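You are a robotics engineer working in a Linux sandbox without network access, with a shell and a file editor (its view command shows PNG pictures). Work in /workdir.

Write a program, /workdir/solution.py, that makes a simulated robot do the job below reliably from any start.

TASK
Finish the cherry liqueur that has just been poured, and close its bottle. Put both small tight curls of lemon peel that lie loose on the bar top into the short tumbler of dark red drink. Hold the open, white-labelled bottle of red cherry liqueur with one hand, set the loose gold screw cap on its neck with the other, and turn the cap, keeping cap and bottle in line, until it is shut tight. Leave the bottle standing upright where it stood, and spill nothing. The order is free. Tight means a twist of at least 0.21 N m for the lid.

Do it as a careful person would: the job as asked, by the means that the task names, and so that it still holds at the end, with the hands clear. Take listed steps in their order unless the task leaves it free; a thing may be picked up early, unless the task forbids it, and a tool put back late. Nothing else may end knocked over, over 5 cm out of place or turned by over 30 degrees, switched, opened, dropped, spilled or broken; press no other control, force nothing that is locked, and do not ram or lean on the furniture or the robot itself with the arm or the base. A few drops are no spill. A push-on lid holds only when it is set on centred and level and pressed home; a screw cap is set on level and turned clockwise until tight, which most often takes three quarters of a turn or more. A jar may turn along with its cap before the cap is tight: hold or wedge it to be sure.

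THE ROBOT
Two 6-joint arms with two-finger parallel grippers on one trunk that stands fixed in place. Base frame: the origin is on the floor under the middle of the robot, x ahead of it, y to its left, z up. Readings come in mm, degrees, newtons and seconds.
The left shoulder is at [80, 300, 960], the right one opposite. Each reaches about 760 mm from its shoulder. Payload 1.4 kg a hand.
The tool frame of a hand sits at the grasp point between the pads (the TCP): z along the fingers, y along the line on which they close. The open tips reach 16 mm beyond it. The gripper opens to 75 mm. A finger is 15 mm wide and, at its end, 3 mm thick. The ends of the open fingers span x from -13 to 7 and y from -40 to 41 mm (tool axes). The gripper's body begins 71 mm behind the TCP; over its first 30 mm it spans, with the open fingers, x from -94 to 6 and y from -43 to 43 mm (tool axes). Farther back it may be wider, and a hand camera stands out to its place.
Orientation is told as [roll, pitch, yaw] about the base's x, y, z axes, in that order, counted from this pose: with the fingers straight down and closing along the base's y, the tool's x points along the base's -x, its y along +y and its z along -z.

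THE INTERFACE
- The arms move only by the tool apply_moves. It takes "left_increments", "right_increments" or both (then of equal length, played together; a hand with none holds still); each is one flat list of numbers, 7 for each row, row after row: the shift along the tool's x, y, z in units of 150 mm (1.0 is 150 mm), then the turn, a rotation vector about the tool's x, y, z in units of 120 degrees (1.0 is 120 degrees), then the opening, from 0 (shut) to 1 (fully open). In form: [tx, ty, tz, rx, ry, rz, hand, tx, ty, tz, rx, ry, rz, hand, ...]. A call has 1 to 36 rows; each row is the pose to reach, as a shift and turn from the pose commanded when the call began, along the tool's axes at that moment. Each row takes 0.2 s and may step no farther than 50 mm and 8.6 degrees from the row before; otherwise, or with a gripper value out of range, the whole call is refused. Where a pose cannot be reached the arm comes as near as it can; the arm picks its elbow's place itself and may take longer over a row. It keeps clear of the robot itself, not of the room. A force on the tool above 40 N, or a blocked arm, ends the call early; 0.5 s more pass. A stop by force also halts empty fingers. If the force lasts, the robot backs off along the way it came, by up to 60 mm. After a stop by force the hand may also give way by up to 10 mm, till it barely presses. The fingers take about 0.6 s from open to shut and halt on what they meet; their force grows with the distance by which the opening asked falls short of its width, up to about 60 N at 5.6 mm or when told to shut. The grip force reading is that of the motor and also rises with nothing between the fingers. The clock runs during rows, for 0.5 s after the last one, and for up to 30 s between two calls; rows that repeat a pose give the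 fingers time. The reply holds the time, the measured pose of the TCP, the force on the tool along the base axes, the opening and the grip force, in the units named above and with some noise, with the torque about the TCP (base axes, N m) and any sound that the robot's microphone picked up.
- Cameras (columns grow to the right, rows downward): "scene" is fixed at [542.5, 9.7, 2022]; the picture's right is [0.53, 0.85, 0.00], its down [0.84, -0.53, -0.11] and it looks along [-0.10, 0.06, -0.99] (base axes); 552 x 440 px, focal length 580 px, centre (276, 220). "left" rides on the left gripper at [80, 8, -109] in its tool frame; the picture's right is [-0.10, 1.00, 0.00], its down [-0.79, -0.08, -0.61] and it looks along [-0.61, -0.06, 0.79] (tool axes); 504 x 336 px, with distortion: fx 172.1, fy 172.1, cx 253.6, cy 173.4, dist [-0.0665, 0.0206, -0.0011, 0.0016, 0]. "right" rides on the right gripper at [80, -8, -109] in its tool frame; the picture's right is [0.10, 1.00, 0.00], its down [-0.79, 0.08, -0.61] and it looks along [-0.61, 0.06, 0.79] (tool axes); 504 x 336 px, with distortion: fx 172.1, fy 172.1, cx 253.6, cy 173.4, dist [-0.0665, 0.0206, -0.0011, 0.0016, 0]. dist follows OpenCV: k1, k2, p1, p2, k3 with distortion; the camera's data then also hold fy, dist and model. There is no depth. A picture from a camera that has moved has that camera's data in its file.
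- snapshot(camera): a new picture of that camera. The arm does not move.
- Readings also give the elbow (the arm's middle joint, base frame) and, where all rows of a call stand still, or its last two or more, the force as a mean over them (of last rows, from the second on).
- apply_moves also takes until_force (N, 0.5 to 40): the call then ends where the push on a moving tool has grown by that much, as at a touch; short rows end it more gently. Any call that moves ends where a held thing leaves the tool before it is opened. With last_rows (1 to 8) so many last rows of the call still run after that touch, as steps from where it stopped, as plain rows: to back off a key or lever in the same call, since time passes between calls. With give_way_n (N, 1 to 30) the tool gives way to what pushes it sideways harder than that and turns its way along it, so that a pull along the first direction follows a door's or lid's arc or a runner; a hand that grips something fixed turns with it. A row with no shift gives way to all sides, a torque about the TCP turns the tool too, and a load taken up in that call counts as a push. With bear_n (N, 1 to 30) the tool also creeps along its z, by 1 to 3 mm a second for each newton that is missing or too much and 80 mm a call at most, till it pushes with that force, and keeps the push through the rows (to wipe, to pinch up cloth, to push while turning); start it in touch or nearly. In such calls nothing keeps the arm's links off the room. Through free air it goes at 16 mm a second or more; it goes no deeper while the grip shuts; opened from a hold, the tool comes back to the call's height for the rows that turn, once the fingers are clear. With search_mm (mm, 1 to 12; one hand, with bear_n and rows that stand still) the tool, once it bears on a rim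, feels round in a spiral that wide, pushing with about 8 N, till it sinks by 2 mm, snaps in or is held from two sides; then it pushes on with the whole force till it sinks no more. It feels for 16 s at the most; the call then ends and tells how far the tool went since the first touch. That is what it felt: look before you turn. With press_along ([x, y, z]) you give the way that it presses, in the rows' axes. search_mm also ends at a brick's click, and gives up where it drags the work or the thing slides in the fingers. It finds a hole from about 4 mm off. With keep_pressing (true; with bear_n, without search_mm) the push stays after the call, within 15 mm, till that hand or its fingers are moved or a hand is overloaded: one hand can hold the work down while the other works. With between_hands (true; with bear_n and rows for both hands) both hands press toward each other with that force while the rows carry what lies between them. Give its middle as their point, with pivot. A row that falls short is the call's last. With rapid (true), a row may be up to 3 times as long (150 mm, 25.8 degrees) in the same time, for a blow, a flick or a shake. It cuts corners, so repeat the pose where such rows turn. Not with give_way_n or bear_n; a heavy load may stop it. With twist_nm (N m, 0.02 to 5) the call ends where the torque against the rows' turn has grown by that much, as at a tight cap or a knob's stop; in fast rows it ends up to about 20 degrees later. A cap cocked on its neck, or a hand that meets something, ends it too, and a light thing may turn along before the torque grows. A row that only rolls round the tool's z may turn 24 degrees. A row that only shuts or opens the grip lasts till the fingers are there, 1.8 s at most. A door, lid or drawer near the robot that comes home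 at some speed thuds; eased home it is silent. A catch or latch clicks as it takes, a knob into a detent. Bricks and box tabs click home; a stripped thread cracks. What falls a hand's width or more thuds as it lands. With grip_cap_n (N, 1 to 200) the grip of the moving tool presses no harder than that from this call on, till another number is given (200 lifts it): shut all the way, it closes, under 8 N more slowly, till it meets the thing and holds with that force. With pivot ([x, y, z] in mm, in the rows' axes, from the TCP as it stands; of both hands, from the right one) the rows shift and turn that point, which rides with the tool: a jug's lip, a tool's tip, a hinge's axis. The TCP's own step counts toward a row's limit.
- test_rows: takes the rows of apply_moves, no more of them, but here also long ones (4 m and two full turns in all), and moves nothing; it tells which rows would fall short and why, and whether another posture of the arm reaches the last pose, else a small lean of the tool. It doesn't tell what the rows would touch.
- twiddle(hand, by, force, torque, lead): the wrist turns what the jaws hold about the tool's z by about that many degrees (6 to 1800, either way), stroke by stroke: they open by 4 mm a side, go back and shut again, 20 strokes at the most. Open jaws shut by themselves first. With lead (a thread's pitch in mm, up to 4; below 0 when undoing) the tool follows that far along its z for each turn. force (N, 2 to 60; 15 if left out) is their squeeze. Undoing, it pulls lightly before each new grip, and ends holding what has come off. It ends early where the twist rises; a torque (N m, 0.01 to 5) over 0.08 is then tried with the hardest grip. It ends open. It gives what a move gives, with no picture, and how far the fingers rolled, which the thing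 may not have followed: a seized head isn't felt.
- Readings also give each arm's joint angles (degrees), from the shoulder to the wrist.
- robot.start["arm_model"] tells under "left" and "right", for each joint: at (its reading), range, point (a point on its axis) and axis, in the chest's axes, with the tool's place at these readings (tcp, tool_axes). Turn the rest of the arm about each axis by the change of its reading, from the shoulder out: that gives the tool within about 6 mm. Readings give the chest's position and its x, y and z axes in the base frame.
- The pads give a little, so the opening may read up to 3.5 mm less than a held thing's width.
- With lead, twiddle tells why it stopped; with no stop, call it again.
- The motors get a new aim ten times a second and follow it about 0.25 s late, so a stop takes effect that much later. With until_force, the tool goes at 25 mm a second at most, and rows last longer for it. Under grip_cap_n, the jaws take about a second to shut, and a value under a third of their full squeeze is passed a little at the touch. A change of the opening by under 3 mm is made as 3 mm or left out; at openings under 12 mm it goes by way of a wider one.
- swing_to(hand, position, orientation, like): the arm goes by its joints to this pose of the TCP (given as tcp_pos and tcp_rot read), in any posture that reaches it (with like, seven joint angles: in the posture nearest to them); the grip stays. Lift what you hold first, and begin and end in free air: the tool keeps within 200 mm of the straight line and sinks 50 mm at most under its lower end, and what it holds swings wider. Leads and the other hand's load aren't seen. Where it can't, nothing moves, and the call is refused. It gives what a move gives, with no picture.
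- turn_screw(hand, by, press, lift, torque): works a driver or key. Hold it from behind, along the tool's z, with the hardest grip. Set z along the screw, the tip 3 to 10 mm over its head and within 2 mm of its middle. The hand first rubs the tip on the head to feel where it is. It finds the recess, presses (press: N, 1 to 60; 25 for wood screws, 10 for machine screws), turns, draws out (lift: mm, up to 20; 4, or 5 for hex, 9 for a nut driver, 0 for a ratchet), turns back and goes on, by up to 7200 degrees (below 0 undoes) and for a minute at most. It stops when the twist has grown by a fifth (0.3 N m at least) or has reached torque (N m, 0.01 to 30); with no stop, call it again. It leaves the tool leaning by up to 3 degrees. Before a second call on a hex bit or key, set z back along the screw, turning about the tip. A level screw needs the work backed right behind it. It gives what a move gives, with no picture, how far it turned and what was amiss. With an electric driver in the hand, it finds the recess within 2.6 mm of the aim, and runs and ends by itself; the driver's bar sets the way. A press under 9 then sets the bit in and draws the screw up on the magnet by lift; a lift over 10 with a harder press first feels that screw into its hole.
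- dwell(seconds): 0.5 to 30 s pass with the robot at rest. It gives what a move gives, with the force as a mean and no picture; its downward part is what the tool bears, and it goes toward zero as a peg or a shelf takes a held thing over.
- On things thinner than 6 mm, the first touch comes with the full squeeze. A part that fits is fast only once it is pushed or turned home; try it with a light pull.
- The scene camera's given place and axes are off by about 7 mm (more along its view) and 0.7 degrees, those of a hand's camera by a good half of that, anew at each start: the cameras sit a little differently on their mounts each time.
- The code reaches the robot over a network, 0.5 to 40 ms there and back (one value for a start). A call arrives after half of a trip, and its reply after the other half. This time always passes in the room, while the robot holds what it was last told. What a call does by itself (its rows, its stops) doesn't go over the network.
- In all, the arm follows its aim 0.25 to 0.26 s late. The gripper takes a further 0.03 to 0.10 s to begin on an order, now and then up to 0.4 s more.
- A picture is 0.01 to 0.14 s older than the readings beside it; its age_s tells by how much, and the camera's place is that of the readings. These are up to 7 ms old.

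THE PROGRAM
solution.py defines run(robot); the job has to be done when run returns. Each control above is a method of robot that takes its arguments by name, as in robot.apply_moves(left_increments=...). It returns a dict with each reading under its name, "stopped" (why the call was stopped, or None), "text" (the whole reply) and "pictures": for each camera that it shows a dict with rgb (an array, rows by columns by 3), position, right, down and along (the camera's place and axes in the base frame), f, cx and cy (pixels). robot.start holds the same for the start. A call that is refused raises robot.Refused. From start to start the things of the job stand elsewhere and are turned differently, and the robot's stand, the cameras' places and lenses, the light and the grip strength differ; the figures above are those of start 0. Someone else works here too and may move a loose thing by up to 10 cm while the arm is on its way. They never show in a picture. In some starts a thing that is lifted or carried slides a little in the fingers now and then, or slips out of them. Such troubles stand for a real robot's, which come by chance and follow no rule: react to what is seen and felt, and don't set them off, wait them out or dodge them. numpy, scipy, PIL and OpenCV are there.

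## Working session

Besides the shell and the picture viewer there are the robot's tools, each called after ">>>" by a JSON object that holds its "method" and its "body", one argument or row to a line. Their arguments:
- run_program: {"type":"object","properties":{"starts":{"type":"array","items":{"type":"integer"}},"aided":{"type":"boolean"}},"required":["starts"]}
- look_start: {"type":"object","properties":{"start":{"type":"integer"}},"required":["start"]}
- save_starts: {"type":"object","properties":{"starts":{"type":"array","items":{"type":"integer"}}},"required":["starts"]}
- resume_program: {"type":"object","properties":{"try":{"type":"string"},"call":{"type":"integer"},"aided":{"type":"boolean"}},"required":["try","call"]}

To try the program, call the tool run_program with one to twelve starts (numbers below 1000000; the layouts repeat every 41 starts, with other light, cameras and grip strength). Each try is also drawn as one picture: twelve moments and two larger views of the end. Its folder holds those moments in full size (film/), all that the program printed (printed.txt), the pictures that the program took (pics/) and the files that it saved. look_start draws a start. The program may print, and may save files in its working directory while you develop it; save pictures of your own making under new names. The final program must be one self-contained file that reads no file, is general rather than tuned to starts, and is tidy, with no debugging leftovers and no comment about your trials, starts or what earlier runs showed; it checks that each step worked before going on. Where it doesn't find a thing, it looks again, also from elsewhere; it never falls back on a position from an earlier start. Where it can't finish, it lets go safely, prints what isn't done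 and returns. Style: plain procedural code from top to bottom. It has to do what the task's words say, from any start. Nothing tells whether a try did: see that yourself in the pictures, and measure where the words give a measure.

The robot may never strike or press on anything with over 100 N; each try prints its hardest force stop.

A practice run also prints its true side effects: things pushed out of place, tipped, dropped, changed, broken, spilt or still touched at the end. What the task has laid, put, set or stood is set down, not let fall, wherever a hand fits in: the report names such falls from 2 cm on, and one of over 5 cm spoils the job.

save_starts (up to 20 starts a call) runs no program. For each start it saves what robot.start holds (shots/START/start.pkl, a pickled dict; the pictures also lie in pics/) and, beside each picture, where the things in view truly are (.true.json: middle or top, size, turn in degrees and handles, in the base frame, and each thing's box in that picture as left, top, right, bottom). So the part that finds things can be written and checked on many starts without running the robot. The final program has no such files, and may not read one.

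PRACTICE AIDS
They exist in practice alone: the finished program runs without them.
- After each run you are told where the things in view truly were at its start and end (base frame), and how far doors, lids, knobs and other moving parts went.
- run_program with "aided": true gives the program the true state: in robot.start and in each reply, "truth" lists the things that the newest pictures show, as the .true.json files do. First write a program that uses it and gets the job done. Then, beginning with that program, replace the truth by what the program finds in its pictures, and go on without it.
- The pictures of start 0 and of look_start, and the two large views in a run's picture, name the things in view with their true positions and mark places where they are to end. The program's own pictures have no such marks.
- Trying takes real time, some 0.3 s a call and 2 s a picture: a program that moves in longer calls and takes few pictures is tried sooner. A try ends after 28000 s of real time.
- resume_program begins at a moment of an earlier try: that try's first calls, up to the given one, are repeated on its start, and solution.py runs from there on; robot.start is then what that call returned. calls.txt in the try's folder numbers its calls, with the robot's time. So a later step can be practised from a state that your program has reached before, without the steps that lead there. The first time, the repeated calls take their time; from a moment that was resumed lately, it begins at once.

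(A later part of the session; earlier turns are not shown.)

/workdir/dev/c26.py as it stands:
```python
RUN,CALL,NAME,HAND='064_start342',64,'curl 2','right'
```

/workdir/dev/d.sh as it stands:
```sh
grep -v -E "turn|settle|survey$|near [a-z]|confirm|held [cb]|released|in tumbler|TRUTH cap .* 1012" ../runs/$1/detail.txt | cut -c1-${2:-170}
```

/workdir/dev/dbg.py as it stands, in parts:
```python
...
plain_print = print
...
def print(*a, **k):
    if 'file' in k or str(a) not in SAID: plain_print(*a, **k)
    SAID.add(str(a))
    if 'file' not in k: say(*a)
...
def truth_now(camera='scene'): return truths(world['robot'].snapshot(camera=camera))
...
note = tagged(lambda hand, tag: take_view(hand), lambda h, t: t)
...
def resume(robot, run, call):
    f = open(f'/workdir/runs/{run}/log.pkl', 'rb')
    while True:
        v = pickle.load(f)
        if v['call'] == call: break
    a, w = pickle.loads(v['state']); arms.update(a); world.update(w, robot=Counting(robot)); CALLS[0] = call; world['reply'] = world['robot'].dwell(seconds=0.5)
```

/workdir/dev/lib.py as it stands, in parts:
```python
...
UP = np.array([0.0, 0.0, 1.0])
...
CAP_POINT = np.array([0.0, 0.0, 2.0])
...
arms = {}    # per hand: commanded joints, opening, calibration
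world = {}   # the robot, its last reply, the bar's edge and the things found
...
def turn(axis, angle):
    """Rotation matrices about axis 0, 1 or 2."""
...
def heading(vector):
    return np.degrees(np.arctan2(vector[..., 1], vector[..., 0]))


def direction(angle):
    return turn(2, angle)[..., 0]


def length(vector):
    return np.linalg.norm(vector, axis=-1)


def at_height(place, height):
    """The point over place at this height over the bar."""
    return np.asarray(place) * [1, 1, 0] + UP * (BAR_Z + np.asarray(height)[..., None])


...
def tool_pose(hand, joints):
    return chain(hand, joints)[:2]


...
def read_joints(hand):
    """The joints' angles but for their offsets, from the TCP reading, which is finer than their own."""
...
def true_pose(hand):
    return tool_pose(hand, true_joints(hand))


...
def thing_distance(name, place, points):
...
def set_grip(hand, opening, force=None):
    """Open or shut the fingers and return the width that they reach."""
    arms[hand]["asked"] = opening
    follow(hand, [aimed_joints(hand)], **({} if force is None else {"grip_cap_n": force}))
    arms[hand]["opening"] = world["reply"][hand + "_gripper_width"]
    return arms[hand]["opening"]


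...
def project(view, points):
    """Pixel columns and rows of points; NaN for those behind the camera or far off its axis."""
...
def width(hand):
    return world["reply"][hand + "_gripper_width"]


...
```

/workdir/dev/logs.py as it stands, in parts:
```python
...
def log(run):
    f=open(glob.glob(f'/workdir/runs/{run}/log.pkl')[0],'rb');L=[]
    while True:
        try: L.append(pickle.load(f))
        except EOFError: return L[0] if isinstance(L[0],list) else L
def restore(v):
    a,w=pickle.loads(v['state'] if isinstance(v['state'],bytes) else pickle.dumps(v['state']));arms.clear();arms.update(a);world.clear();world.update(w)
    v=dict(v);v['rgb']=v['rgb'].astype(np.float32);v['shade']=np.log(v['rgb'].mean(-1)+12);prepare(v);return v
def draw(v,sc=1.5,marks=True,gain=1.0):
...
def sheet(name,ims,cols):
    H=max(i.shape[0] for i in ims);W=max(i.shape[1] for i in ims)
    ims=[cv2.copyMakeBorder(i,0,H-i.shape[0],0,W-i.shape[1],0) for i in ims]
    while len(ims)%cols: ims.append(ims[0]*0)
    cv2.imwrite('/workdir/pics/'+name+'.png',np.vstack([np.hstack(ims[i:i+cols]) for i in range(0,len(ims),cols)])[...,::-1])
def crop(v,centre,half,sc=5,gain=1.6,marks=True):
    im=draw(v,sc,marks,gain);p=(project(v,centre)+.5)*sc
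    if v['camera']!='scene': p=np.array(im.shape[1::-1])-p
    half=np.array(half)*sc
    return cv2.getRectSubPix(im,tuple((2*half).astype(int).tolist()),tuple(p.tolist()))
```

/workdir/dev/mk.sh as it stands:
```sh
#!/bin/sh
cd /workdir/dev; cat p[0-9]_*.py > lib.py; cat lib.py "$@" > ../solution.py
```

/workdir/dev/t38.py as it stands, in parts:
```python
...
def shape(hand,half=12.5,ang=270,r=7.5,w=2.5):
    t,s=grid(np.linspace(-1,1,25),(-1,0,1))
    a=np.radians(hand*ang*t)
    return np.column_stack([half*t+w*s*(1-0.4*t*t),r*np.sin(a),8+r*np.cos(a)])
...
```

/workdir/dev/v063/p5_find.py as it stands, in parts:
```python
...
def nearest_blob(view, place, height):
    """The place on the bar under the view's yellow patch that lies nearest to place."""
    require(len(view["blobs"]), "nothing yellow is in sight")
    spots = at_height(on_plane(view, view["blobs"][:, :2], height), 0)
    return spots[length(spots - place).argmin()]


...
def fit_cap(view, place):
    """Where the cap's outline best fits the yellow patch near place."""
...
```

>>> {"method": "resume_program", "body": {
  "try": "064_start342",
  "call": 69,
  "aided": true
}}

```text
start 342: the program ran to its end; ended at 144 s after 19 calls; force stops 0; side effects: twist is still touched; picture: runs/066_start342/film.png
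truly, at the start (base frame, mm): lemon twist middle [620.0, -158.0, 928.0], turned -77.0 degrees; tumbler middle [607.0, -17.0, 966.0], turned -180.0 degrees; lemon twist middle [585.0, 102.0, 928.0], turned -142.0 degrees; liqueur bottle middle [602.0, 200.0, 1046.0], turned -99.0 degrees; lid middle [600.0, 300.0, 931.0], turned 90.0 degrees; middle bar drawer middle [653.0, -150.0, 771.0], slid to 0.0 (shut 0.0, open 320.0); left bar drawer middle [653.0, 540.0, 771.0], slid to 0.0 (shut 0.0, open 320.0); lemon juice bottle middle [820.0, -356.0, 1014.0], turned 100.0 degrees; lemon juice bottle stopper middle [821.0, -320.0, 1029.0], turned to -157.3 degrees (shut 0.0, open 180.0)
truly, at the end (base frame, mm): lemon twist middle [610.0, -19.0, 1058.0], turned -42.0 degrees; tumbler middle [607.0, -17.0, 966.0], turned -179.0 degrees; liqueur bottle middle [602.0, 200.0, 1046.0], turned -99.0 degrees; lid middle [600.0, 300.0, 931.0], turned 90.0 degrees; middle bar drawer middle [653.0, -150.0, 771.0], slid to 0.0 (shut 0.0, open 320.0); gin bottle middle [880.0, -195.0, 1072.0], turned 60.0 degrees; gin bottle cap middle [880.0, -195.0, 1218.0], turned 60.0 degrees; lemon juice bottle stopper middle [821.0, -320.0, 1029.0], turned to -157.3 degrees (shut 0.0, open 180.0); honey syrup bottle middle [852.0, -292.0, 1014.0], turned 77.0 degrees; lemon juice bottle bail middle [821.0, -333.0, 1047.0], turned to 168.1 degrees (shut 0.0, open 170.0); honey syrup bottle lever middle [859.0, -303.0, 1072.0], turned to 25.0 degrees (shut 0.0, open 135.0); lemon juice bottle lever middle [821.0, -342.0, 1072.0], turned to 24.3 degrees (shut 0.0, open 135.0); honey syrup bottle bail middle [866.0, -313.0, 1050.0], turned to 160.2 degrees (shut 0.0, open 170.0); lemon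 juice bottle middle [820.0, -356.0, 1014.0], turned 100.0 degrees; cocktail glass middle [1044.0, -44.0, 979.0], turned 90.0 degrees
truly, parts that move: middle bar drawer slides from 0 (shut) to 320 (open) mm: 0 at the start, 0 to 0 on the way, 0 at the end; left bar drawer slides from 0 (shut) to 320 (open) mm: 0 at the start, 0 to 0 on the way, 0 at the end; lemon juice bottle stopper turns from 0 (shut) to 180 (open) degrees: -157.3 at the start, -157.3 to -157.3 on the way, -157.3 at the end; lemon juice bottle bail turns from 0 (shut) to 170 (open) degrees: 168.1 at the start, 168.1 to 168.1 on the way, 168.1 at the end; lemon juice bottle lever turns from 0 (shut) to 135 (open) degrees: 24.3 at the start, 24.3 to 24.3 on the way, 24.3 at the end; honey syrup bottle lever turns from 0 (shut) to 135 (open) degrees: 25 at the start, 25 to 25 on the way, 25 at the end; honey syrup bottle stopper turns from 0 (shut) to 180 (open) degrees: -63.8 at the start, -63.8 to -63.8 on the way, -63.8 at the end; honey syrup bottle bail turns from 0 (shut) to 170 (open) degrees: 160.2 at the start, 160.2 to 160.2 on the way, 160.2 at the end
lifted (array([-2. , -0.3,  8.2]), 21, 169, array([ 619., -158.,  993.]), 22.4, 7.5)
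None (array([-0.7,  1.1,  8.6]), 21, 172, array([ 617., -130., 1017.]), 22.4, 6.1)
None (array([-1.2,  0.4,  9.6]), 21, 171, array([ 610., -107., 1031.]), 22.4, 6.9)
None (array([-1.9, -0.2,  9.4]), 21, 172, array([ 612.,  -94., 1034.]), 22.4, 6.5)
None (array([-1.9, -0.4,  9.7]), 21, 173, array([ 614.,  -79., 1035.]), 22.4, 6.7)
None (array([-0.7, -1.5, 10.2]), 21, 175, array([ 614.,  -64., 1040.]), 22.4, 6.7)
None (array([-0.9, -0.3,  9.9]), 21, 176, array([ 613.,  -48., 1043.]), 22.4, 6.7)
None (array([-1.2,  0.5,  9.8]), 21, 177, array([ 612.,  -34., 1049.]), 22.4, 6.8)
None (array([-0.5, -1.5, 10. ]), 20, 177, array([ 610.,  -19., 1058.]), 22.4, 6.0)
```

```bash
cd /workdir/dev; cat > x.py <<'E'
from logs import *
import re
for d in sorted(glob.glob('/workdir/runs/0[3-6]*/detail.txt')):
    run=d.split('/')[-2]
    if run[:3] not in ('037','043','044','048','050','060','063','064'): continue
    T=open(d).read().split('\n')
    for i,l in enumerate(T):
        m=re.match(r'\[(\d+) (\d+)\]\s+STOP (\w+) stopped in row (\d+).*held thing left.*q \[(.*)\]',l)
        if not m: continue
        call,hand,q=int(m[1]),m[3],np.array(m[5].split(),float)
        L=log(run); v=[v for v in L if v['call']<call][-1]; restore(v)
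        g=[k for k in T[:i] if 'grasp' in k][-1]
        p=tool_pose(hand,q+arms[hand]['offset'])[0]
        nxt=[k for k in T[i:] if 'found' in k][:1]
        print(run,call,'row',m[4],g[g.index('grasp'):],'\n    at',p,{n:round(float(thing_distance(n,world['things'][n],p))) for n in ('bottle','tumbler')},re.findall(r"'curl \d': \[([-\d.]+, [-\d.]+)",nxt[0]) if nxt else '')
E
python3 x.py
```

```text
043_start121 72 row 1 grasp curl 1 right w 15.0 F 6.3 tcp [ 439.4 -139.2  935.7] 
    at [429.4 -40.7 936. ] {'bottle': 53, 'tumbler': 223} ['408.0, -42.0']
044_start127 48 row 5 grasp curl 1 right w 19.9 F 8.7 tcp [ 586.6 -258.2  936.8] 
    at [ 480.7 -237.  1073.2] {'bottle': 182, 'tumbler': 64} ['556.0, -193.0', '523.0, -153.0']
044_start128 126 row 18 grasp bottle right w 26.8 F 49.9 tcp [ 664.5    6.1 1108.5] 
    at [ 587.1   17.1 1172.7] {'bottle': 70, 'tumbler': 192} []
044_start133 132 row 14 grasp bottle left w 26.4 F 56.9 tcp [ 767.3  159.7 1107.3] 
    at [ 688.7  161.  1195.9] {'bottle': 72, 'tumbler': 232} []
060_start317 70 row 8 grasp curl 2 left w 20.5 F 6.5 tcp [487.8 157.8 934.5] 
    at [ 546.8   34.2 1121. ] {'bottle': 145, 'tumbler': 132} ['644.0, 17.0']
060_start323 127 row 13 grasp bottle left w 27.6 F 50.9 tcp [ 739.3  166.2 1105.9] 
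    at [ 678.6  167.7 1196.1] {'bottle': 56, 'tumbler': 236} []
060_start323 172 row 14 grasp bottle left w 26.0 F 50.6 tcp [ 728.8  165.3 1109.6] 
    at [ 669.4  166.  1181.4] {'bottle': 51, 'tumbler': 224} []
063_start326 71 row 10 grasp curl 1 right w 23.1 F 4.0 tcp [430.1 -39.8 936.7] 
    at [ 560.2 -134.  1096.2] {'bottle': 92, 'tumbler': 113} ['489.0, -67.0']
063_start331 48 row 4 grasp curl 1 right w 22.6 F 3.5 tcp [607.1 -73.2 936.2] 
    at [ 634.   -58.3 1045.3] {'bottle': 157, 'tumbler': 99} ['623.0, -41.0', '624.0, 23.0']
064_start342 70 row 6 grasp curl 2 right w 22.4 F 6.0 tcp [ 612.2 -156.5  933.8] 
    at [ 617.5  -80.  1047.3] {'bottle': 247, 'tumbler': 42} ['720.0, -46.0']
064_start357 47 row 5 grasp curl 1 right w 23.0 F 4.5 tcp [ 632.8 -278.6  934.8] 
    at [ 579.9 -212.1 1048.4] {'bottle': 198, 'tumbler': 42} ['587.0, 6.0', '555.0, -224.0']
064_start358 70 row 3 grasp curl 2 left w 20.5 F 3.5 tcp [492.5 157.2 935.4] 
    at [490.1 159.2 960.3] {'bottle': 29, 'tumbler': 194} ['497.0, 156.0']
```

```bash
cd /workdir/dev; sh d.sh 064_start347 190 | sed 's/, 920.0//g' | sed -n '1,200p' | grep -v evidence | tail -32; grep -A3 -B6 "seek False" ../runs/064_start347/detail.txt | grep -E "settle" | cut -c1-150
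```

```text
[211 456]   grasp curl 1 right w 22.8 F 7.2 tcp [ 643.7 -200.7  934. ]
[264 557]   found {'bottle': [614.0, 35.0], 'tumbler': [721.0, -110.0], 'cap': [652.0, 200.0]} capped False
[268 565]   locate cap left err [650.4 199.4 920. ] old [652.5 200.4 920. ]
[273 578]   grasp cap left w 30.8 F 27.1 tcp [645.8 200.6 937.5]
[290 613]   grasp bottle right w 26.6 F 52.8 tcp [ 614.3   30.7 1109.5]
[293 617]   locate cap left err [569.4 191.8 920. ] old [581.5 188.5 920. ]
[298 632]   grasp cap left w 30.4 F 26.3 tcp [567.  192.9 929. ]
[304 651] hover
[323 709]   seek False 18 height 261.42780040416915
[344 777]   seek False 19 height 261.0584533099868
[346 784] Trouble: the cap did not find the neck
[387 865]   found {'bottle': [613.0, 35.0], 'tumbler': [718.0, -110.0], 'cap': [586.0, 189.0]} capped False
[399 891]   grasp bottle right w 26.6 F 52.6 tcp [ 611.7   29.9 1110.6]
[402 896]   locate cap left err [584.1 187.7 920. ] old [585.8 188.9 920. ]
[408 915]   grasp cap left w 30.4 F 26.0 tcp [581.6 189.1 930.6]
[414 934] hover
[422 961]   seek True 7 height 247.45863813052097
[422 961]   seated 7 calls, shift [-1.9  4.1  0. ] height 247.45863813052097
[422 961] seated
[427 968]   grasp cap left w 30.4 F 52.7 tcp [ 608.9   39.2 1167.6]
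[436 987]   grasp cap left w 30.4 F 52.9 tcp [ 609.4   38.  1166.5]
[445 1005]   grasp cap left w 30.4 F 52.8 tcp [ 608.3   39.4 1169.5]
[453 1020]   grasp cap left w 30.8 F 53.3 tcp [ 608.1   38.6 1169.4]
[460 1031]   grasp cap left w 30.4 F 53.6 tcp [ 608.4   39.1 1167. ]
[469 1049]   grasp cap left w 30.4 F 52.9 tcp [ 608.1   39.5 1172. ]
[478 1068]   grasp cap left w 30.4 F 52.7 tcp [ 609.1   38.8 1167.3]
[487 1087]   grasp cap left w 30.4 F 52.6 tcp [ 608.4   38.6 1169.5]
[494 1098]   grasp cap left w 30.4 F 52.9 tcp [ 607.8   39.1 1168.4]
[502 1114]   grasp cap left w 30.4 F 53.0 tcp [ 609.    39.1 1169.6]
[509 1128]   grasp cap left w 30.4 F 52.9 tcp [ 609.2   39.6 1168.9]
[545 1194]   found {'bottle': [610.0, 39.0], 'tumbler': [717.0, -110.0]} capped True
[545 1194] Done.
[297 630]     settle left q [ 12.  26. 124. -50.  90.  -0.] [-2.   0.4 -3.1] [ 0.1 -0.  -0.8]
[304 651]     settle left q [25. 36. 43. 21. 90. -0.] [-0.1  0.  -2.6] [ 0.2  0.8 -1.4] [-0.2  0.2  1.8]
[307 658]     settle left q [25. 40. 37. 24. 90. -0.] [-1.1  0.4  0.9] [ 0.4 -0.2 -0.5]
[328 727]     settle left q [25. 33. 48. 19. 90. -0.] [ 0.6 -0.  -4.3] [-0.7  1.5  1.7] [ 0.  -1.1 -0. ]
[352 803]     settle left q [ 12.  26. 124. -50.  90.  -0.] [-1.4  0.5 -1.3] [-0.2 -0.4 -2.1] [ 0.5 -0.3  1.1]
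```

```bash
cd /workdir/dev; sh mk.sh dbg.py; sed -n '/^def fit_cap/,/^def /p;/^def nearest_blob/,/^def /p' p5_find.py; cat > x.py <<'E'
from logs import *
L=log('064_start347')
ims=[]
for v in L:
    if v['call'] in (293,402,304,414):
        w=restore(v)
        ims.append(draw(w,1.5,False))
        if v['call'] in (293,402):
            p=world['things']['cap']; s=fit_cap(w,p); b=nearest_blob(w,p,11); print(p,s,b,v['place'])
            im=crop(w,at_height(p,11),(37,25),10,1.2,False); ims.append(im)
sheet('a',ims,2)
E
python3 x.py
```

```text
def nearest_blob(view, place, height):
    """The place on the bar under the view's yellow patch that lies nearest to place."""
    require(len(view["blobs"]), "nothing yellow is in sight")
    spots = at_height(on_plane(view, view["blobs"][:, :2], height), 0)
    return spots[length(spots - place).argmin()]


def in_sight(view, points):
def fit_cap(view, place):
    """Where the cap's outline best fits the yellow patch near place."""
    spots = around(nearest_blob(view, place, CAP_HEIGHT / 2), 0.5, 14)
    yellow = cv2.GaussianBlur(view["yellow"].astype(np.float32), (0, 0), 1.0)

    def share(margin):
        top = ring(view, spots, CAP_RADIUS + margin, CAP_HEIGHT + 0.7 * margin, np.arange(90, 271, 15))
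        foot = ring(view, spots, CAP_RADIUS + margin, -0.7 * margin, np.arange(-90, 91, 15))
        return np.nan_to_num(values_at(view, yellow, np.concatenate([top, foot], 1))).mean(1)

    return spots[(share(-1) - share(1)).argmax()]


def band_score(name, view, places):
[581.5 188.5 920. ] [569.4 191.8 920. ] [571.9 191.3 920. ] [ 460.5  219.4 1046.5]
[585.8 188.9 920. ] [583.6 187.7 920. ] [579.6 189.2 920. ] [ 463.8  218.2 1015.8]
```

View /workdir/pics/a.png

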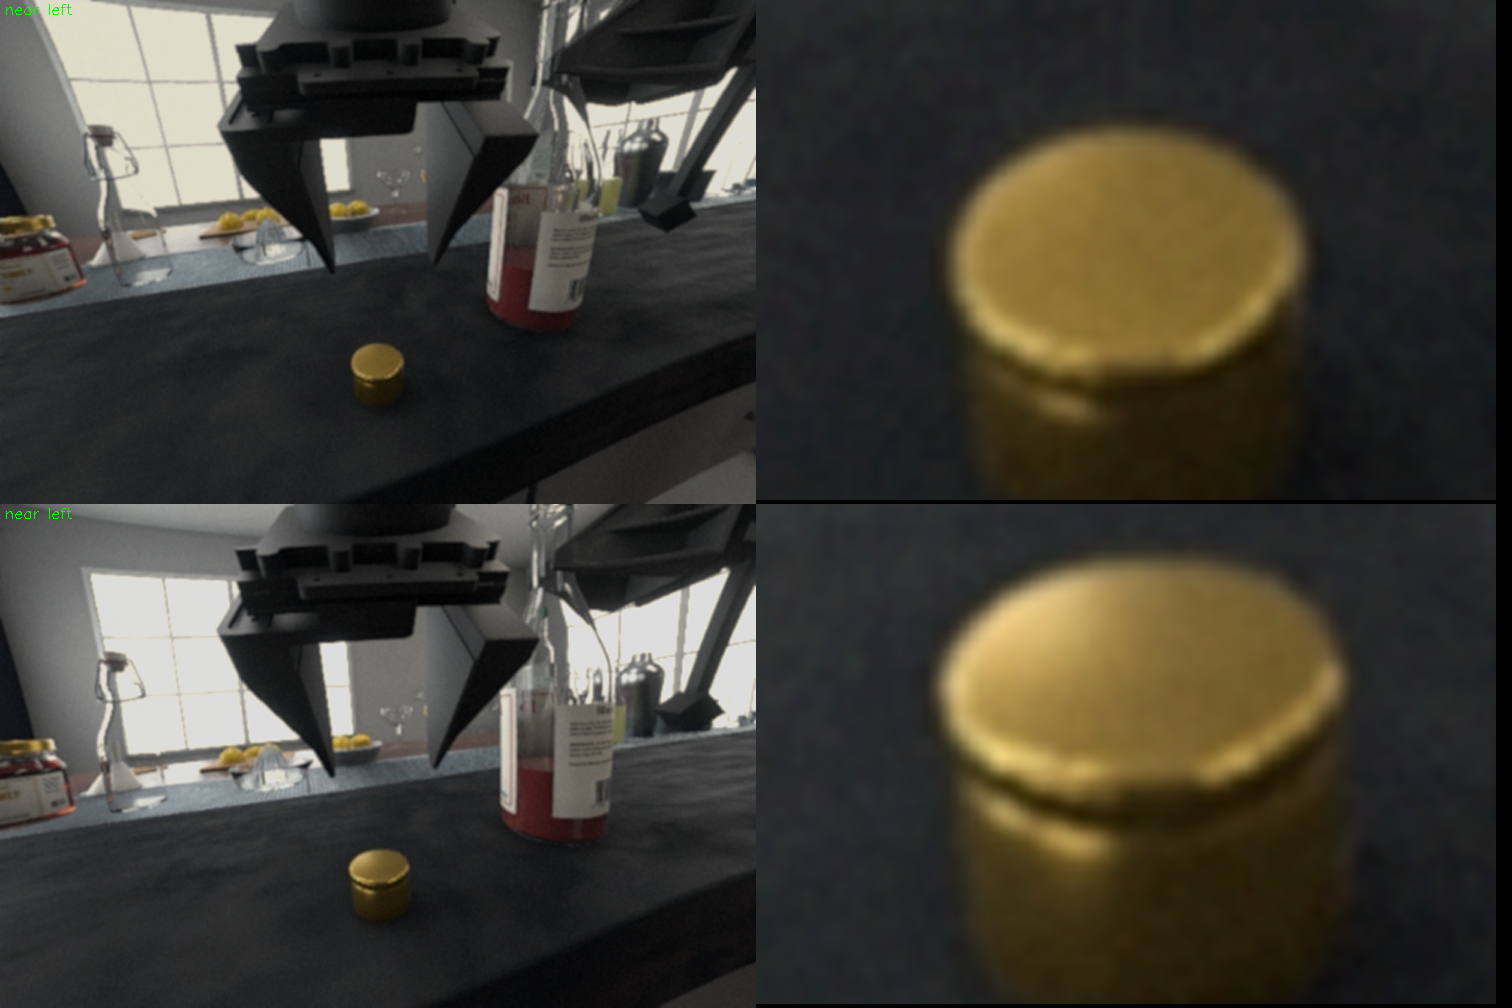

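```bash
cd /workdir/dev; cat > x.py <<'E'
from logs import *
L=log('064_start347')
ims=[]
for v in L:
    if v['tag']=='hover':
        w=restore(v); print(v['call'])
        p,A=tool_pose('left',v['arms']['left']+arms['left']['offset'])
        im=draw(w,5,False,1.3)
        for hh in (-11,11):
          for q in project(w,at_height(p+A@CAP_POINT,(p+A@CAP_POINT)[2]-920+hh)+16*direction(np.arange(0,360,15.))):
            c=np.array(im.shape[1::-1])-(q+.5)*5; cv2.circle(im,tuple(c.astype(int).tolist()),2,(255,0,0),-1)
        c=np.array(im.shape[1::-1])-(project(w,p)+.5)*5
        ims.append(cv2.getRectSubPix(im,(700,600),tuple(c.tolist())))
sheet('a',ims,2)
E
python3 x.py
```

```text
305
415
```

View /workdir/pics/a.png

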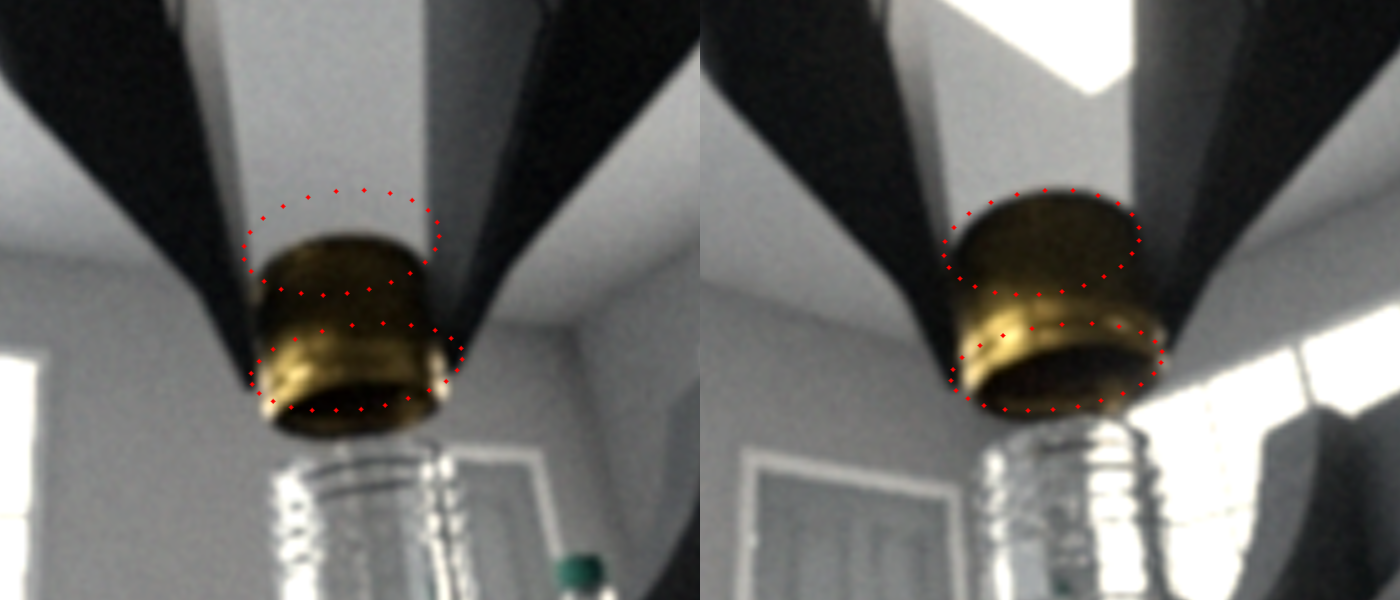

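```bash
cd /workdir/dev; sed -n 284,296p ../runs/064_start347/calls.txt; ls ../runs/064_start347/pics | grep -E "^(29[0-9]|40[0-9])"; cat ../runs/064_start347/pics/293*.json; cat > x.py <<'E'
from logs import *
L=log('064_start347')
ims=[]
for v in L:
    if v['call'] in (293,402):
        w=restore(v); print(v['arms'], arms['left']['command'])
        w['truth']={'bottle':[np.r_[world['things']['bottle'],0,0]]}
        im=draw(w,3,True,1.3)
        n=direction(world['bar_heading'])
        for d in (0,280):
          P=(world['bar_edge']+d)*n+np.arange(-200,600,10.)[:,None]*np.cross(UP,n)+920*UP
          for q in project(w,P):
            if np.isfinite(q).all():
              c=np.array(im.shape[1::-1])-(q+.5)*3; cv2.circle(im,tuple(c.astype(int).tolist()),2,(255,0,0),-1)
        ims.append(im[300:])
sheet('a',ims,1)
E
python3 x.py
```

```text
284 600.6 s snapshot
285 600.7 s snapshot
286 602.9 s apply_moves
287 604.8 s apply_moves
288 608.4 s apply_moves
289 611.9 s apply_moves
290 613.1 s apply_moves
291 613.8 s apply_moves
292 617.4 s apply_moves
293 617.5 s snapshot
294 620.8 s apply_moves
295 622.8 s apply_moves
296 626.3 s apply_moves
291_left.json
291_left.png
294_right.json
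294_right.png
296_right.json
296_right.png
299_right.json
299_right.png
{'left': array([13.2, 52.5, 26.6, 71.7, 91.1, -4.2]), 'right': array([ 19. ,  46.1,  66.9, -37.9,  40.2,  13.5])} [13.4 50.5 28.5 70.4 91.5 -3.8]
{'left': array([13.3, 36.1, 62.2, 41.5, 91.4, -4.1]), 'right': array([ 19. ,  45.4,  68.1, -38.7,  40.3,  13.8])} [13.2 37.  61.5 40.9 91.6 -3.8]cat: '../runs/064_start347/pics/293*.json': No such file or directory
```

View /workdir/pics/a.png

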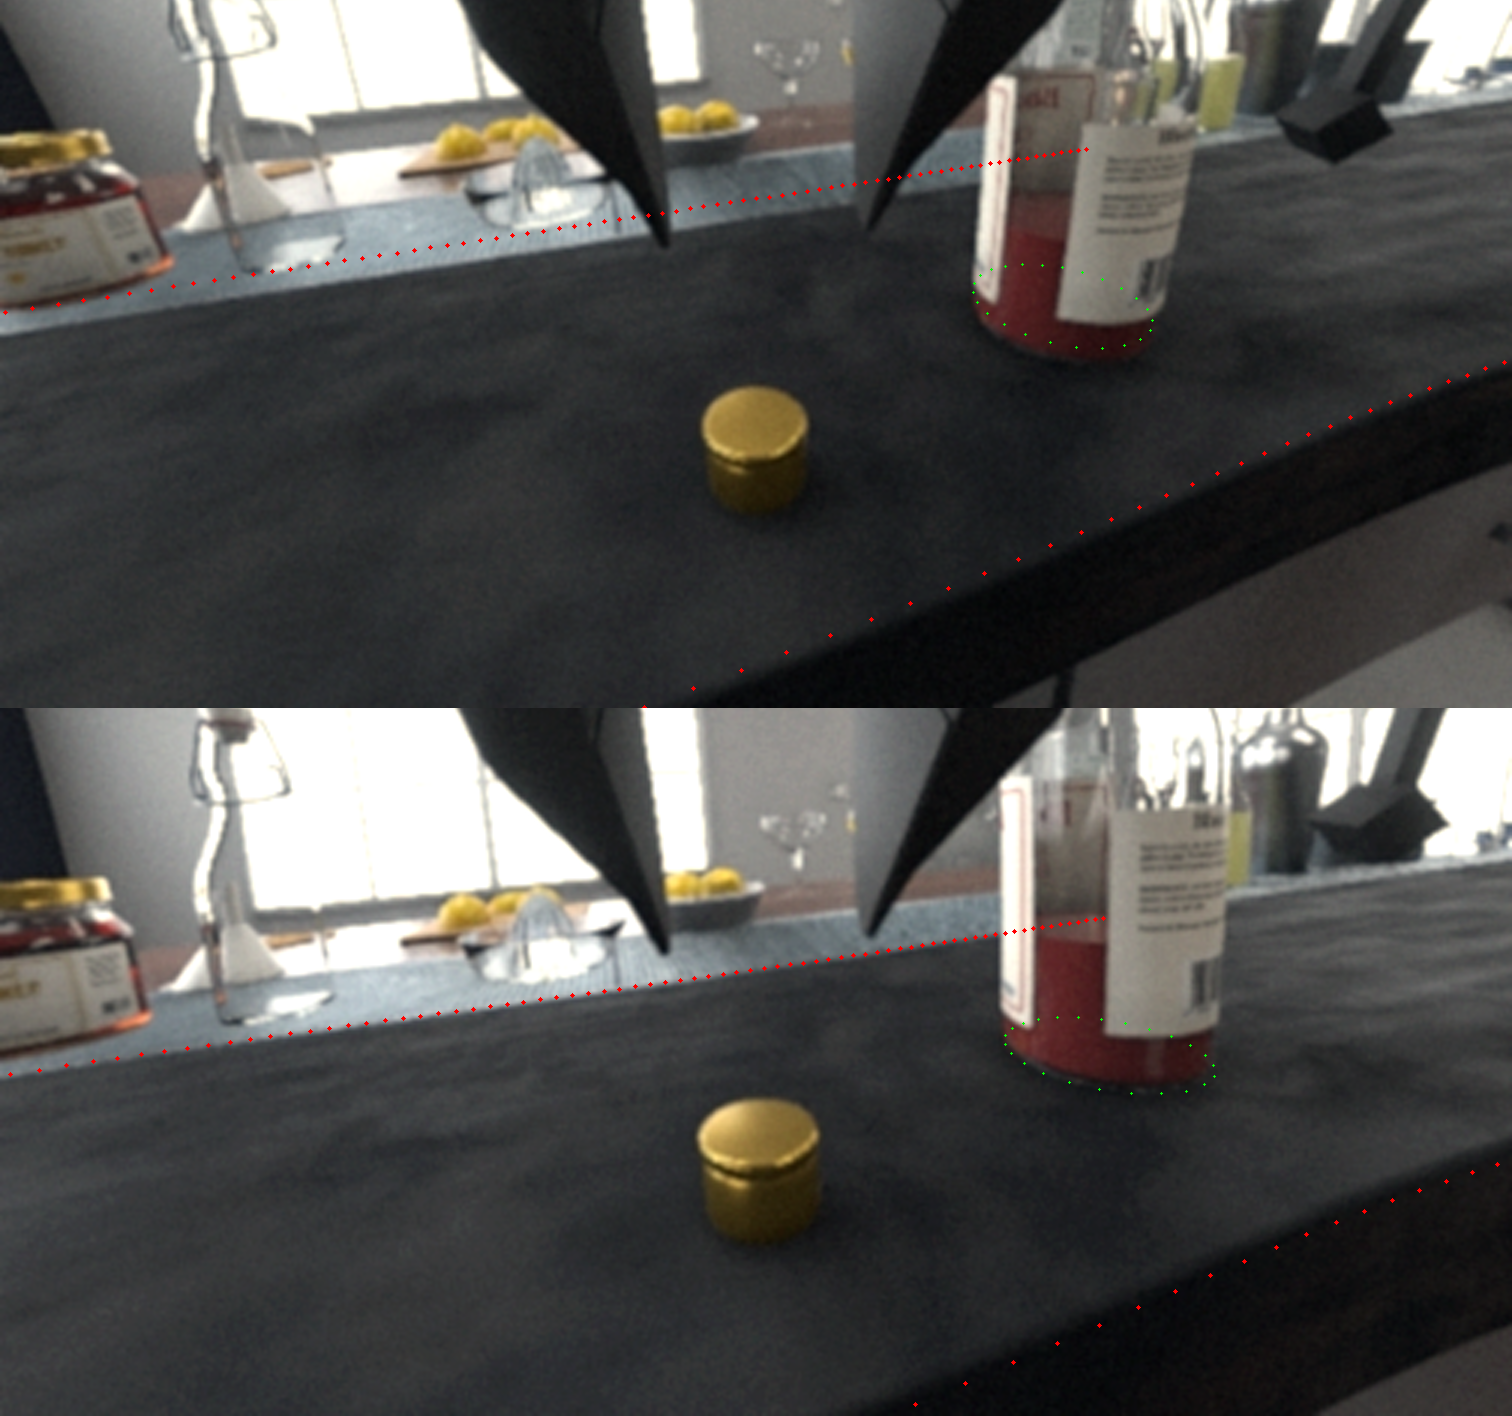

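```bash
cd /workdir/dev; cat p4_calib.py p2_camera.py
```

```text
# --------------------------------------------------------------- calibration

def mounted(view, errors):
    """The view with its camera's errors applied; a hand's camera is told in the tool's axes."""
    place, axes = view["mount"]
    return {**view, "place": place + errors[9:12] @ axes,
            "axes": Rotation.from_rotvec(errors[12:], degrees=True).as_matrix() @ axes}


def camera_pose(view, errors):
    """Place and axes of a view's camera, given that camera's errors."""
    own = mounted(view, errors)
    place, axes = own["place"], own["axes"]
    if view["camera"] in HANDS:
        arm = arms[view["camera"]]
        joints = np.array([view["arms"][view["camera"]], arm["first_joints"]]) + errors[:6]
        (tool, first), (frame, _) = tool_pose(view["camera"], joints)
        place, axes = arm["first_place"] + errors[6:9] + tool - first + frame @ place, axes @ frame.T
    return place, axes


def unhidden(view):
    """Mask of the pixels that the robot's arms do not cover."""
    mask = np.ones(view["shade"].shape, np.uint8)
    for hand in HANDS:
        joints = view["arms"][hand] + arms[hand]["offset"]
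        place, axes, bulk = chain(hand, joints)
        fingers = finger_points(view["openings"][hand])
        body = np.column_stack(grid((-94, 6), (-45, 45), (-62, -101, -125)))
        for part in (fingers[fingers[:, 1] < 0], fingers[fingers[:, 1] > 0], body):
            outline = project(view, place + part @ axes.T)
            outline = outline[np.isfinite(outline).all(1)].astype(np.int32)
            if len(outline) > 2:
                cv2.fillConvexPoly(mask, cv2.convexHull(outline), 0)
        if hand != view["camera"]:
            centres = np.vstack([bulk, place + axes @ [-44, 0, -125]])
            for centre, pixel in zip(centres, project(view, centres)):
                if np.isfinite(pixel).all():
                    radius = 45 * view["lens"][0, 0] / ((centre - view["place"]) @ view["axes"][2])
                    cv2.circle(mask, pixel.astype(int).tolist(), int(radius), 0, -1)
    return cv2.erode(mask, np.ones((9, 9))) > 0


def straight_edges(view):
    """For each straight edge in the view, the normal of its plane and its length in pixels."""
    grey = (255 * (view["rgb"].mean(-1) / 255) ** 0.7).astype(np.uint8)
    ends = cv2.createLineSegmentDetector(cv2.LSD_REFINE_STD).detect(grey)[0]
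    ends = np.zeros((0, 2, 2)) if ends is None else ends.reshape(-1, 2, 2)
    sizes = length(ends[:, 0] - ends[:, 1])
    keep = (sizes > 14) & (sample(view["seen"].astype(np.float32), ends.mean(1)) > 0.9)
    if not keep.any():
        return np.zeros((0, 3)), np.zeros(0)
    normals = np.cross(camera_rays(view, ends[keep, 0]), camera_rays(view, ends[keep, 1]))
    return normals / length(normals)[:, None], sizes[keep]


def find_gripper(hand, views):
    """Where the open gripper's middle lies in the axes of its own camera."""
    view = mounted(views[0], ERROR_MEAN)
    shade = cv2.GaussianBlur(np.mean([view["shade"] for view in views], 0), (0, 0), 0.7)
    first, last, lighter = np.moveaxis(GRIPPER_EDGES * [1, SIDE[hand], 1], 1, 0)
    points = np.linspace(first, last, 8)
    best = np.zeros(3)
    for step in (2.0, 0.7, 0.2):
        shifts = best + step * np.column_stack(grid(*[range(-7, 8)] * 3))
        light, dark = (values_at(view, shade, points + shifts[:, None, None] + side * lighter) for side in (0.9, -0.9))
        best = shifts[np.clip(light - dark, -0.6, 0.6).mean((1, 2)).argmax()]
    return view["axes"] @ (GRIPPER_MIDDLE + best - view["place"])


def calibrate(views, marks, limits):
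    """Fit the cameras' errors, the bar's heading and the places of marks to the views.

    The room's straight edges run along, across or upright to the bar; marks are yellow things on it.
    limits are the outlier limits of the successive rounds. Returns the marks' places.
    """
    count = len(ERROR_SPREAD)
    state = np.concatenate([world["errors"][camera] for camera in CAMERAS]
                           + [[world["bar_heading"]], marks[:, :2].ravel()])
    shared = np.arange(3 * count, len(state))
    spread = np.concatenate([ERROR_SPREAD, ERROR_SPREAD, 1.8 * ERROR_SPREAD, np.full(len(shared), 500.0)])
    expected = np.concatenate([ERROR_MEAN, ERROR_MEAN, np.zeros(count), state[shared]])

    def misfit(view, values, pairing=None):
        place, axes = camera_pose(view, values[:count])
        normals, sizes = view["edges"]
        slants = np.degrees(normals @ axes @ turn(2, values[count]))
        places = np.column_stack([values[count + 1:].reshape(-1, 2), marks[:, 2]])
        misses = project({**view, "place": place, "axes": axes}, places)[:, None] - view["blobs"][:, :2]
        if pairing is None:
            near = length(misses) * length(places - place)[:, None] / view["lens"][0, 0] < 25
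            pairing = np.abs(slants).argmin(1), near & (near.sum(1, keepdims=True) == 1)
        slants = slants[np.arange(len(slants)), pairing[0]] / np.hypot(0.4, 16 / sizes)
        misses = [slants, misses[pairing[1]].ravel()]
        if view["camera"] in HANDS:
            own = mounted(view, values[:count])
            misses.append(own["axes"] @ (GRIPPER_MIDDLE - own["place"]) - arms[view["camera"]]["gripper"])
        return np.concatenate(misses), pairing

    for limit in limits:
        normal, pull = np.diag(spread ** -2), (expected - state) / spread ** 2
        for view in views:
            used = np.concatenate([count * CAMERAS.index(view["camera"]) + np.arange(count), shared])
            misses, pairing = misfit(view, state[used])
            slopes = np.nan_to_num([(misfit(view, state[used] + step, pairing)[0] - misses) / 0.01
                                    for step in 0.01 * np.eye(len(used))])
            weighted = slopes / (1 + (misses / limit) ** 2) ** 2
            normal[np.ix_(used, used)] += weighted @ slopes.T
            pull[used] -= weighted @ misses
        state = state + np.linalg.solve(normal, pull)

    world["errors"] = dict(zip(CAMERAS, state[:3 * count].reshape(3, count)))
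    world["bar_heading"] = state[3 * count]
    for hand, arm in arms.items():
        arm["offset"] = world["errors"][hand][:6]
        arm["shift"] = arm["shift"] + (arm["first_place"] + world["errors"][hand][6:9]
                                       - tool_pose(hand, arm["first_joints"] + arm["offset"])[0])
    for view in views:
        view["place"], view["axes"] = camera_pose(view, world["errors"][view["camera"]])
    return np.column_stack([state[shared[1:]].reshape(-1, 2), marks[:, 2]])


# ------------------------------------------------------------------- cameras

def project(view, points):
    """Pixel columns and rows of points; NaN for those behind the camera or far off its axis."""
    local = (points - view["place"]) @ view["axes"].T
    ahead = np.where(local[..., 2] > 0.4 * length(local), local[..., 2], np.nan)
    x, y = local[..., 0] / ahead, local[..., 1] / ahead
    k1, k2, p1, p2, k3 = view["distortion"]
    square = x * x + y * y
    scale = 1 + square * (k1 + square * (k2 + square * k3))
    bent = np.stack([x * scale + 2 * p1 * x * y + p2 * (square + 2 * x * x),
                     y * scale + 2 * p2 * x * y + p1 * (square + 2 * y * y)], -1)
    return bent * np.diag(view["lens"])[:2] + view["lens"][:2, 2]


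def camera_rays(view, pixels):
    """Unit rays through pixels, in the camera's axes."""
    flat = cv2.undistortPointsIter(np.asarray(pixels, float).reshape(-1, 1, 2), view["lens"],
                                   view["distortion"], None, None, (3, 20, 1e-9)).reshape(-1, 2)
    rays = np.column_stack([flat, np.ones(len(flat))])
    return rays / length(rays)[:, None]


def sample(image, pixels):
    """The image's values at pixels; NaN outside it."""
    flat = np.nan_to_num(pixels.reshape(-1, 2), nan=-9.0).astype(np.float32)
    padded = np.pad(flat, ((0, -len(flat) % 1024), (0, 0))).reshape(-1, 1024, 2)
    values = cv2.remap(image, padded, None, cv2.INTER_LINEAR, borderValue=(np.nan,) * 4)
    return values.reshape(-1, *image.shape[2:])[:len(flat)].reshape(*pixels.shape[:-1], *image.shape[2:])


def values_at(view, image, points):
    return sample(image, project(view, points))


def balanced(rgb):
    """The picture without its colour cast; most of the room is grey."""
    tint = np.median(((rgb + 2) / (rgb[..., 1:2] + 2)).reshape(-1, 3), axis=0)
    return np.minimum(rgb * (tint.max() / tint), 255) * (tint[1] / tint.max())


def make_view(camera, picture):
    rough = np.array([picture["right"], picture["down"], picture["along"]], float)
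    lens = np.array([[picture["f"], 0, picture["cx"] - 0.5],
                     [0, picture.get("fy", picture["f"]), picture["cy"] - 0.5], [0, 0, 1]])
    view = {"camera": camera, "rgb": balanced(np.asarray(picture["rgb"], np.float32)), "lens": lens,
            "distortion": np.array(picture.get("dist", np.zeros(5)), float),
            "place": np.array(picture["position"], float),
            "axes": Rotation.from_matrix(rough).as_matrix()}
    view["shade"] = np.log(view["rgb"].mean(-1) + 12)
    return view


def find_mat(views, angles, distances, gaps):
    """Heading and distance of the bar's front edge, told by the pale mat behind the dark strip."""
    scores = np.zeros((len(angles), len(distances)))
    for row, angle in enumerate(angles):
        normal = direction(angle)
        line = (BAR_Z * UP + (distances + STRIP_DEPTH)[:, None, None] * normal
                + np.arange(-900.0, 900, 15)[:, None] * direction(angle + 90))
        steps = [values_at(view, view["darkness"], line - gap * normal)
                 - values_at(view, view["darkness"], line + gap * normal) for view in views for gap in gaps]
        scores[row] = np.nansum(np.clip(steps, -1, 1), axis=(0, 2))
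    row, column = np.unravel_index(scores.argmax(), scores.shape)
    return angles[row], distances[column]


def find_bar(view):
    angle, distance = find_mat([view], np.arange(-70, 70, 2.0), np.arange(170, 720, 10.0), (20, 60))
    return find_mat([view], angle + np.arange(-3, 3, 0.25), distance + np.arange(-25, 25, 1.0), (3, 6))
```

```bash
cd /workdir/dev; cat > t66.py <<'E'
from logs import *
import multiprocessing as mp
def resid(v):
    normals,sizes=v['edges']; r=np.zeros(3); B=turn(2,world['bar_heading'])
    def sl(r): return np.degrees(normals@Rotation.from_rotvec(r,degrees=True).as_matrix()@v['axes']@B)
    for limit in (8,6,4,3,2,2):
        s=sl(r); k=np.abs(s).argmin(1); i=np.arange(len(s)); sg=np.hypot(.4,16/sizes)
        m=s[i,k]/sg; J=np.array([(sl(r+d)[i,k]/sg-m)/.01 for d in .01*np.eye(3)])
        W=J/(1+(m/limit)**2)**2; N=W@J.T+np.eye(3)/9
        r=r-np.linalg.solve(N,W@m+r/9)
    return r,np.sqrt(np.diag(np.linalg.inv(N)))
def one(run):
    out=[]
    for v in log(run):
        if v['camera']=='scene' or v['call']<37 or not (v['tag'].startswith('near') or v['tag']=='hover'): continue
        w=restore(v); h=v['camera']; r,sd=resid(w)
        out.append(dict(run=run,call=v['call'],tag=v['tag'],hand=h,q=v['arms'][h]+arms[h]['offset'],lag=v['arms'][h]-arms[h]['command'],r=r,sd=sd))
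    return out
if __name__=='__main__':
    runs=[d.split('/')[-2] for d in sorted(glob.glob('/workdir/runs/0[4-6]*/log.pkl')) if d.split('/')[-2][:3] in ('048','050','060','063','064') and '060_start321' not in d]
    with mp.Pool(2) as P: R=sum(P.map(one,runs),[])
    pickle.dump(R,open('resid.pkl','wb'))
    link=np.array([r['q'][1:4].sum() for r in R]); p=np.array([r['r'] for r in R]); sd=np.array([r['sd'] for r in R])
    for lo in range(80,200,10):
        k=(link>=lo)&(link<lo+10)&(sd[:,0]<0.5)
        if k.any(): print(lo,k.sum(),'%.2f %.2f'%(np.median(p[k,0]),p[k,0].std()),p[k,1:].std(0).round(2).tolist())
    for r in R:
        if abs(r['r'][0])>0.9: print(r['run'],r['call'],r['tag'],r['hand'],r['q'].round(),'link %.0f'%r['q'][1:4].sum(),r['lag'],r['r'],r['sd'])
E
time python3 t66.py
```

```text
90 20 -0.36 0.21 [0.29, 0.14]
100 41 -0.24 0.18 [0.22, 0.21]
110 26 -0.54 0.47 [0.83, 0.38]
120 7 -0.37 0.25 [0.13, 0.14]
130 56 -0.11 0.23 [0.38, 0.28]
140 118 -0.13 0.34 [0.4, 0.25]
150 55 -0.17 0.32 [0.4, 0.29]
160 6 -0.54 0.30 [1.06, 0.51]
170 8 -0.63 0.34 [0.29, 0.25]
048_start144 67 near right [ 12.  15.  85.  75.  66. -76.] link 174 [-0.   0.6 -0.2 -0.4  0.3  0.2] [-1.2  0.2  0.4] [0.1 0.2 0.1]
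048_start189 155 near left [-59.   6.  96.  54.  90.  -0.] link 155 [-0.3 -0.3 -0.   0.6 -0.4 -0.3] [-1.   0.9  0.6] [0.2 0.4 0.2]
048_start265 113 near right [ 3. 55. 51. 11. 86. 73.] link 117 [-0.   0.6 -0.3 -0.3 -0.   0.3] [-1.   2.5  0.9] [0.2 0.2 0.2]
048_start265 139 near right [ 4. 48. 65.  5. 86. 73.] link 118 [ 0.1  1.  -0.5  0.2  0.   0.3] [-1.7  1.4  0.8] [0.3 0.3 0.2]
048_start265 265 near left [13. 51. 29. 66. 90.  0.] link 146 [ 0.   1.1 -0.7  0.6 -0.4 -0.3] [2.1 0.  0. ] [0.2 0.2 0.1]
050_start306 94 near right [ 4. 49. 63.  6. 86. 73.] link 118 [ 0.   0.9 -0.8  0.8  0.4  0.2] [-0.9  1.3  0.6] [0.2 0.2 0.2]
050_start308 65 near right [ 12.  15.  84.  75.  66. -76.] link 174 [ 0.2  0.9 -0.5 -0.3  0.3  0.2] [-1.2  0.1  0.4] [0.1 0.2 0.1]
050_start312 160 near left [-60.   6.  97.  53.  90.  -0.] link 156 [-0.5 -0.9  2.1 -0.3 -0.  -0.5] [-1.   0.8  0.7] [0.2 0.5 0.2]
050_start312 189 near left [-14.  -4. 111.  45. 109.  30.] link 151 [ 0.3  0.   1.2  0.2 -0.   0.3] [-1.  -1.8  0.5] [0.2 0.7 0.2]
064_start345 62 near left [ 37.  49.  33.  72.  75. -48.] link 154 [ 0.3  0.5 -1.9  1.2  0.3  0.2] [-1.  -0.1 -0.3] [0.1 0.3 0.2]
064_start347 122 near right [ 4. 53. 56.  8. 86. 73.] link 117 [ 0.1  0.8 -0.2 -1.1  0.   0.2] [ 1.1  1.1 -0.5] [0.3 0.2 0.2]
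064_start347 138 near right [ 4. 51. 60.  7. 86. 73.] link 117 [ 0.1  0.7 -0.  -0.5 -0.   0.4] [-0.9  1.2  0.6] [0.3 0.3 0.2]
064_start347 293 near left [13. 53. 27. 67. 90.  0.] link 146 [-0.2  2.  -1.9  1.4 -0.4 -0.4] [ 1.4 -0.  -0. ] [0.2 0.2 0.1]
064_start367 61 near right [ 25.  27.  71.  65.  54. -73.] link 163 [-0.2 -0.4  0.5  0.1  0.5  0. ] [-1.2 -0.1 -0. ] [0.1 0.2 0.1]
real	0m7.003s
user	0m10.262s
sys	0m1.986s
```

```bash
cd /workdir/dev; cat > e27.py <<'E'

def rel(hand):
    T = truth_now(hand).get('curl', []); p, A = true_pose(hand)
    if not T: return None
    t = min(T, key=lambda t: length(t[:3] - p)); return (t[:3] - p) @ A, round((t[3] - heading(A[:, 1])) % 180), round(t[4]), t[:3], width(hand), world['reply'][hand + '_gripper_force']
def run(robot):
    resume(robot, RUN, CALL)
    hand = HAND
    arms[hand].update(command=read_joints(hand))
    plain_print('at', rel(hand), true_pose(hand)[0]); note(hand, 'at')
    for o in (40, 34, 30, 26):
        set_grip(hand, o, 4); plain_print(o, rel(hand)); note(hand, 'at')
    set_grip(hand, 0, 4); plain_print(0, rel(hand)); note(hand, 'at')
E
grep -h "locate curl 2" ../runs/064_start375/detail.txt ../runs/064_start341/detail.txt; echo "RUN,CALL,HAND='064_start375',40,'right'" > c26.py; sh mk.sh dbg.py e27.py c26.py
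```

```text
[40 66]   locate curl 2 right err [ 655.7 -199.3  920. ] old [ 658.2 -199.9  920. ]
[81 141]   locate curl 2 right err [ 663.6 -209.   920. ] old [ 666.8 -207.1  920. ]
[67 119]   locate curl 2 right err [ 706.4 -269.7  920. ] old [ 707.8 -269.5  920. ]
```

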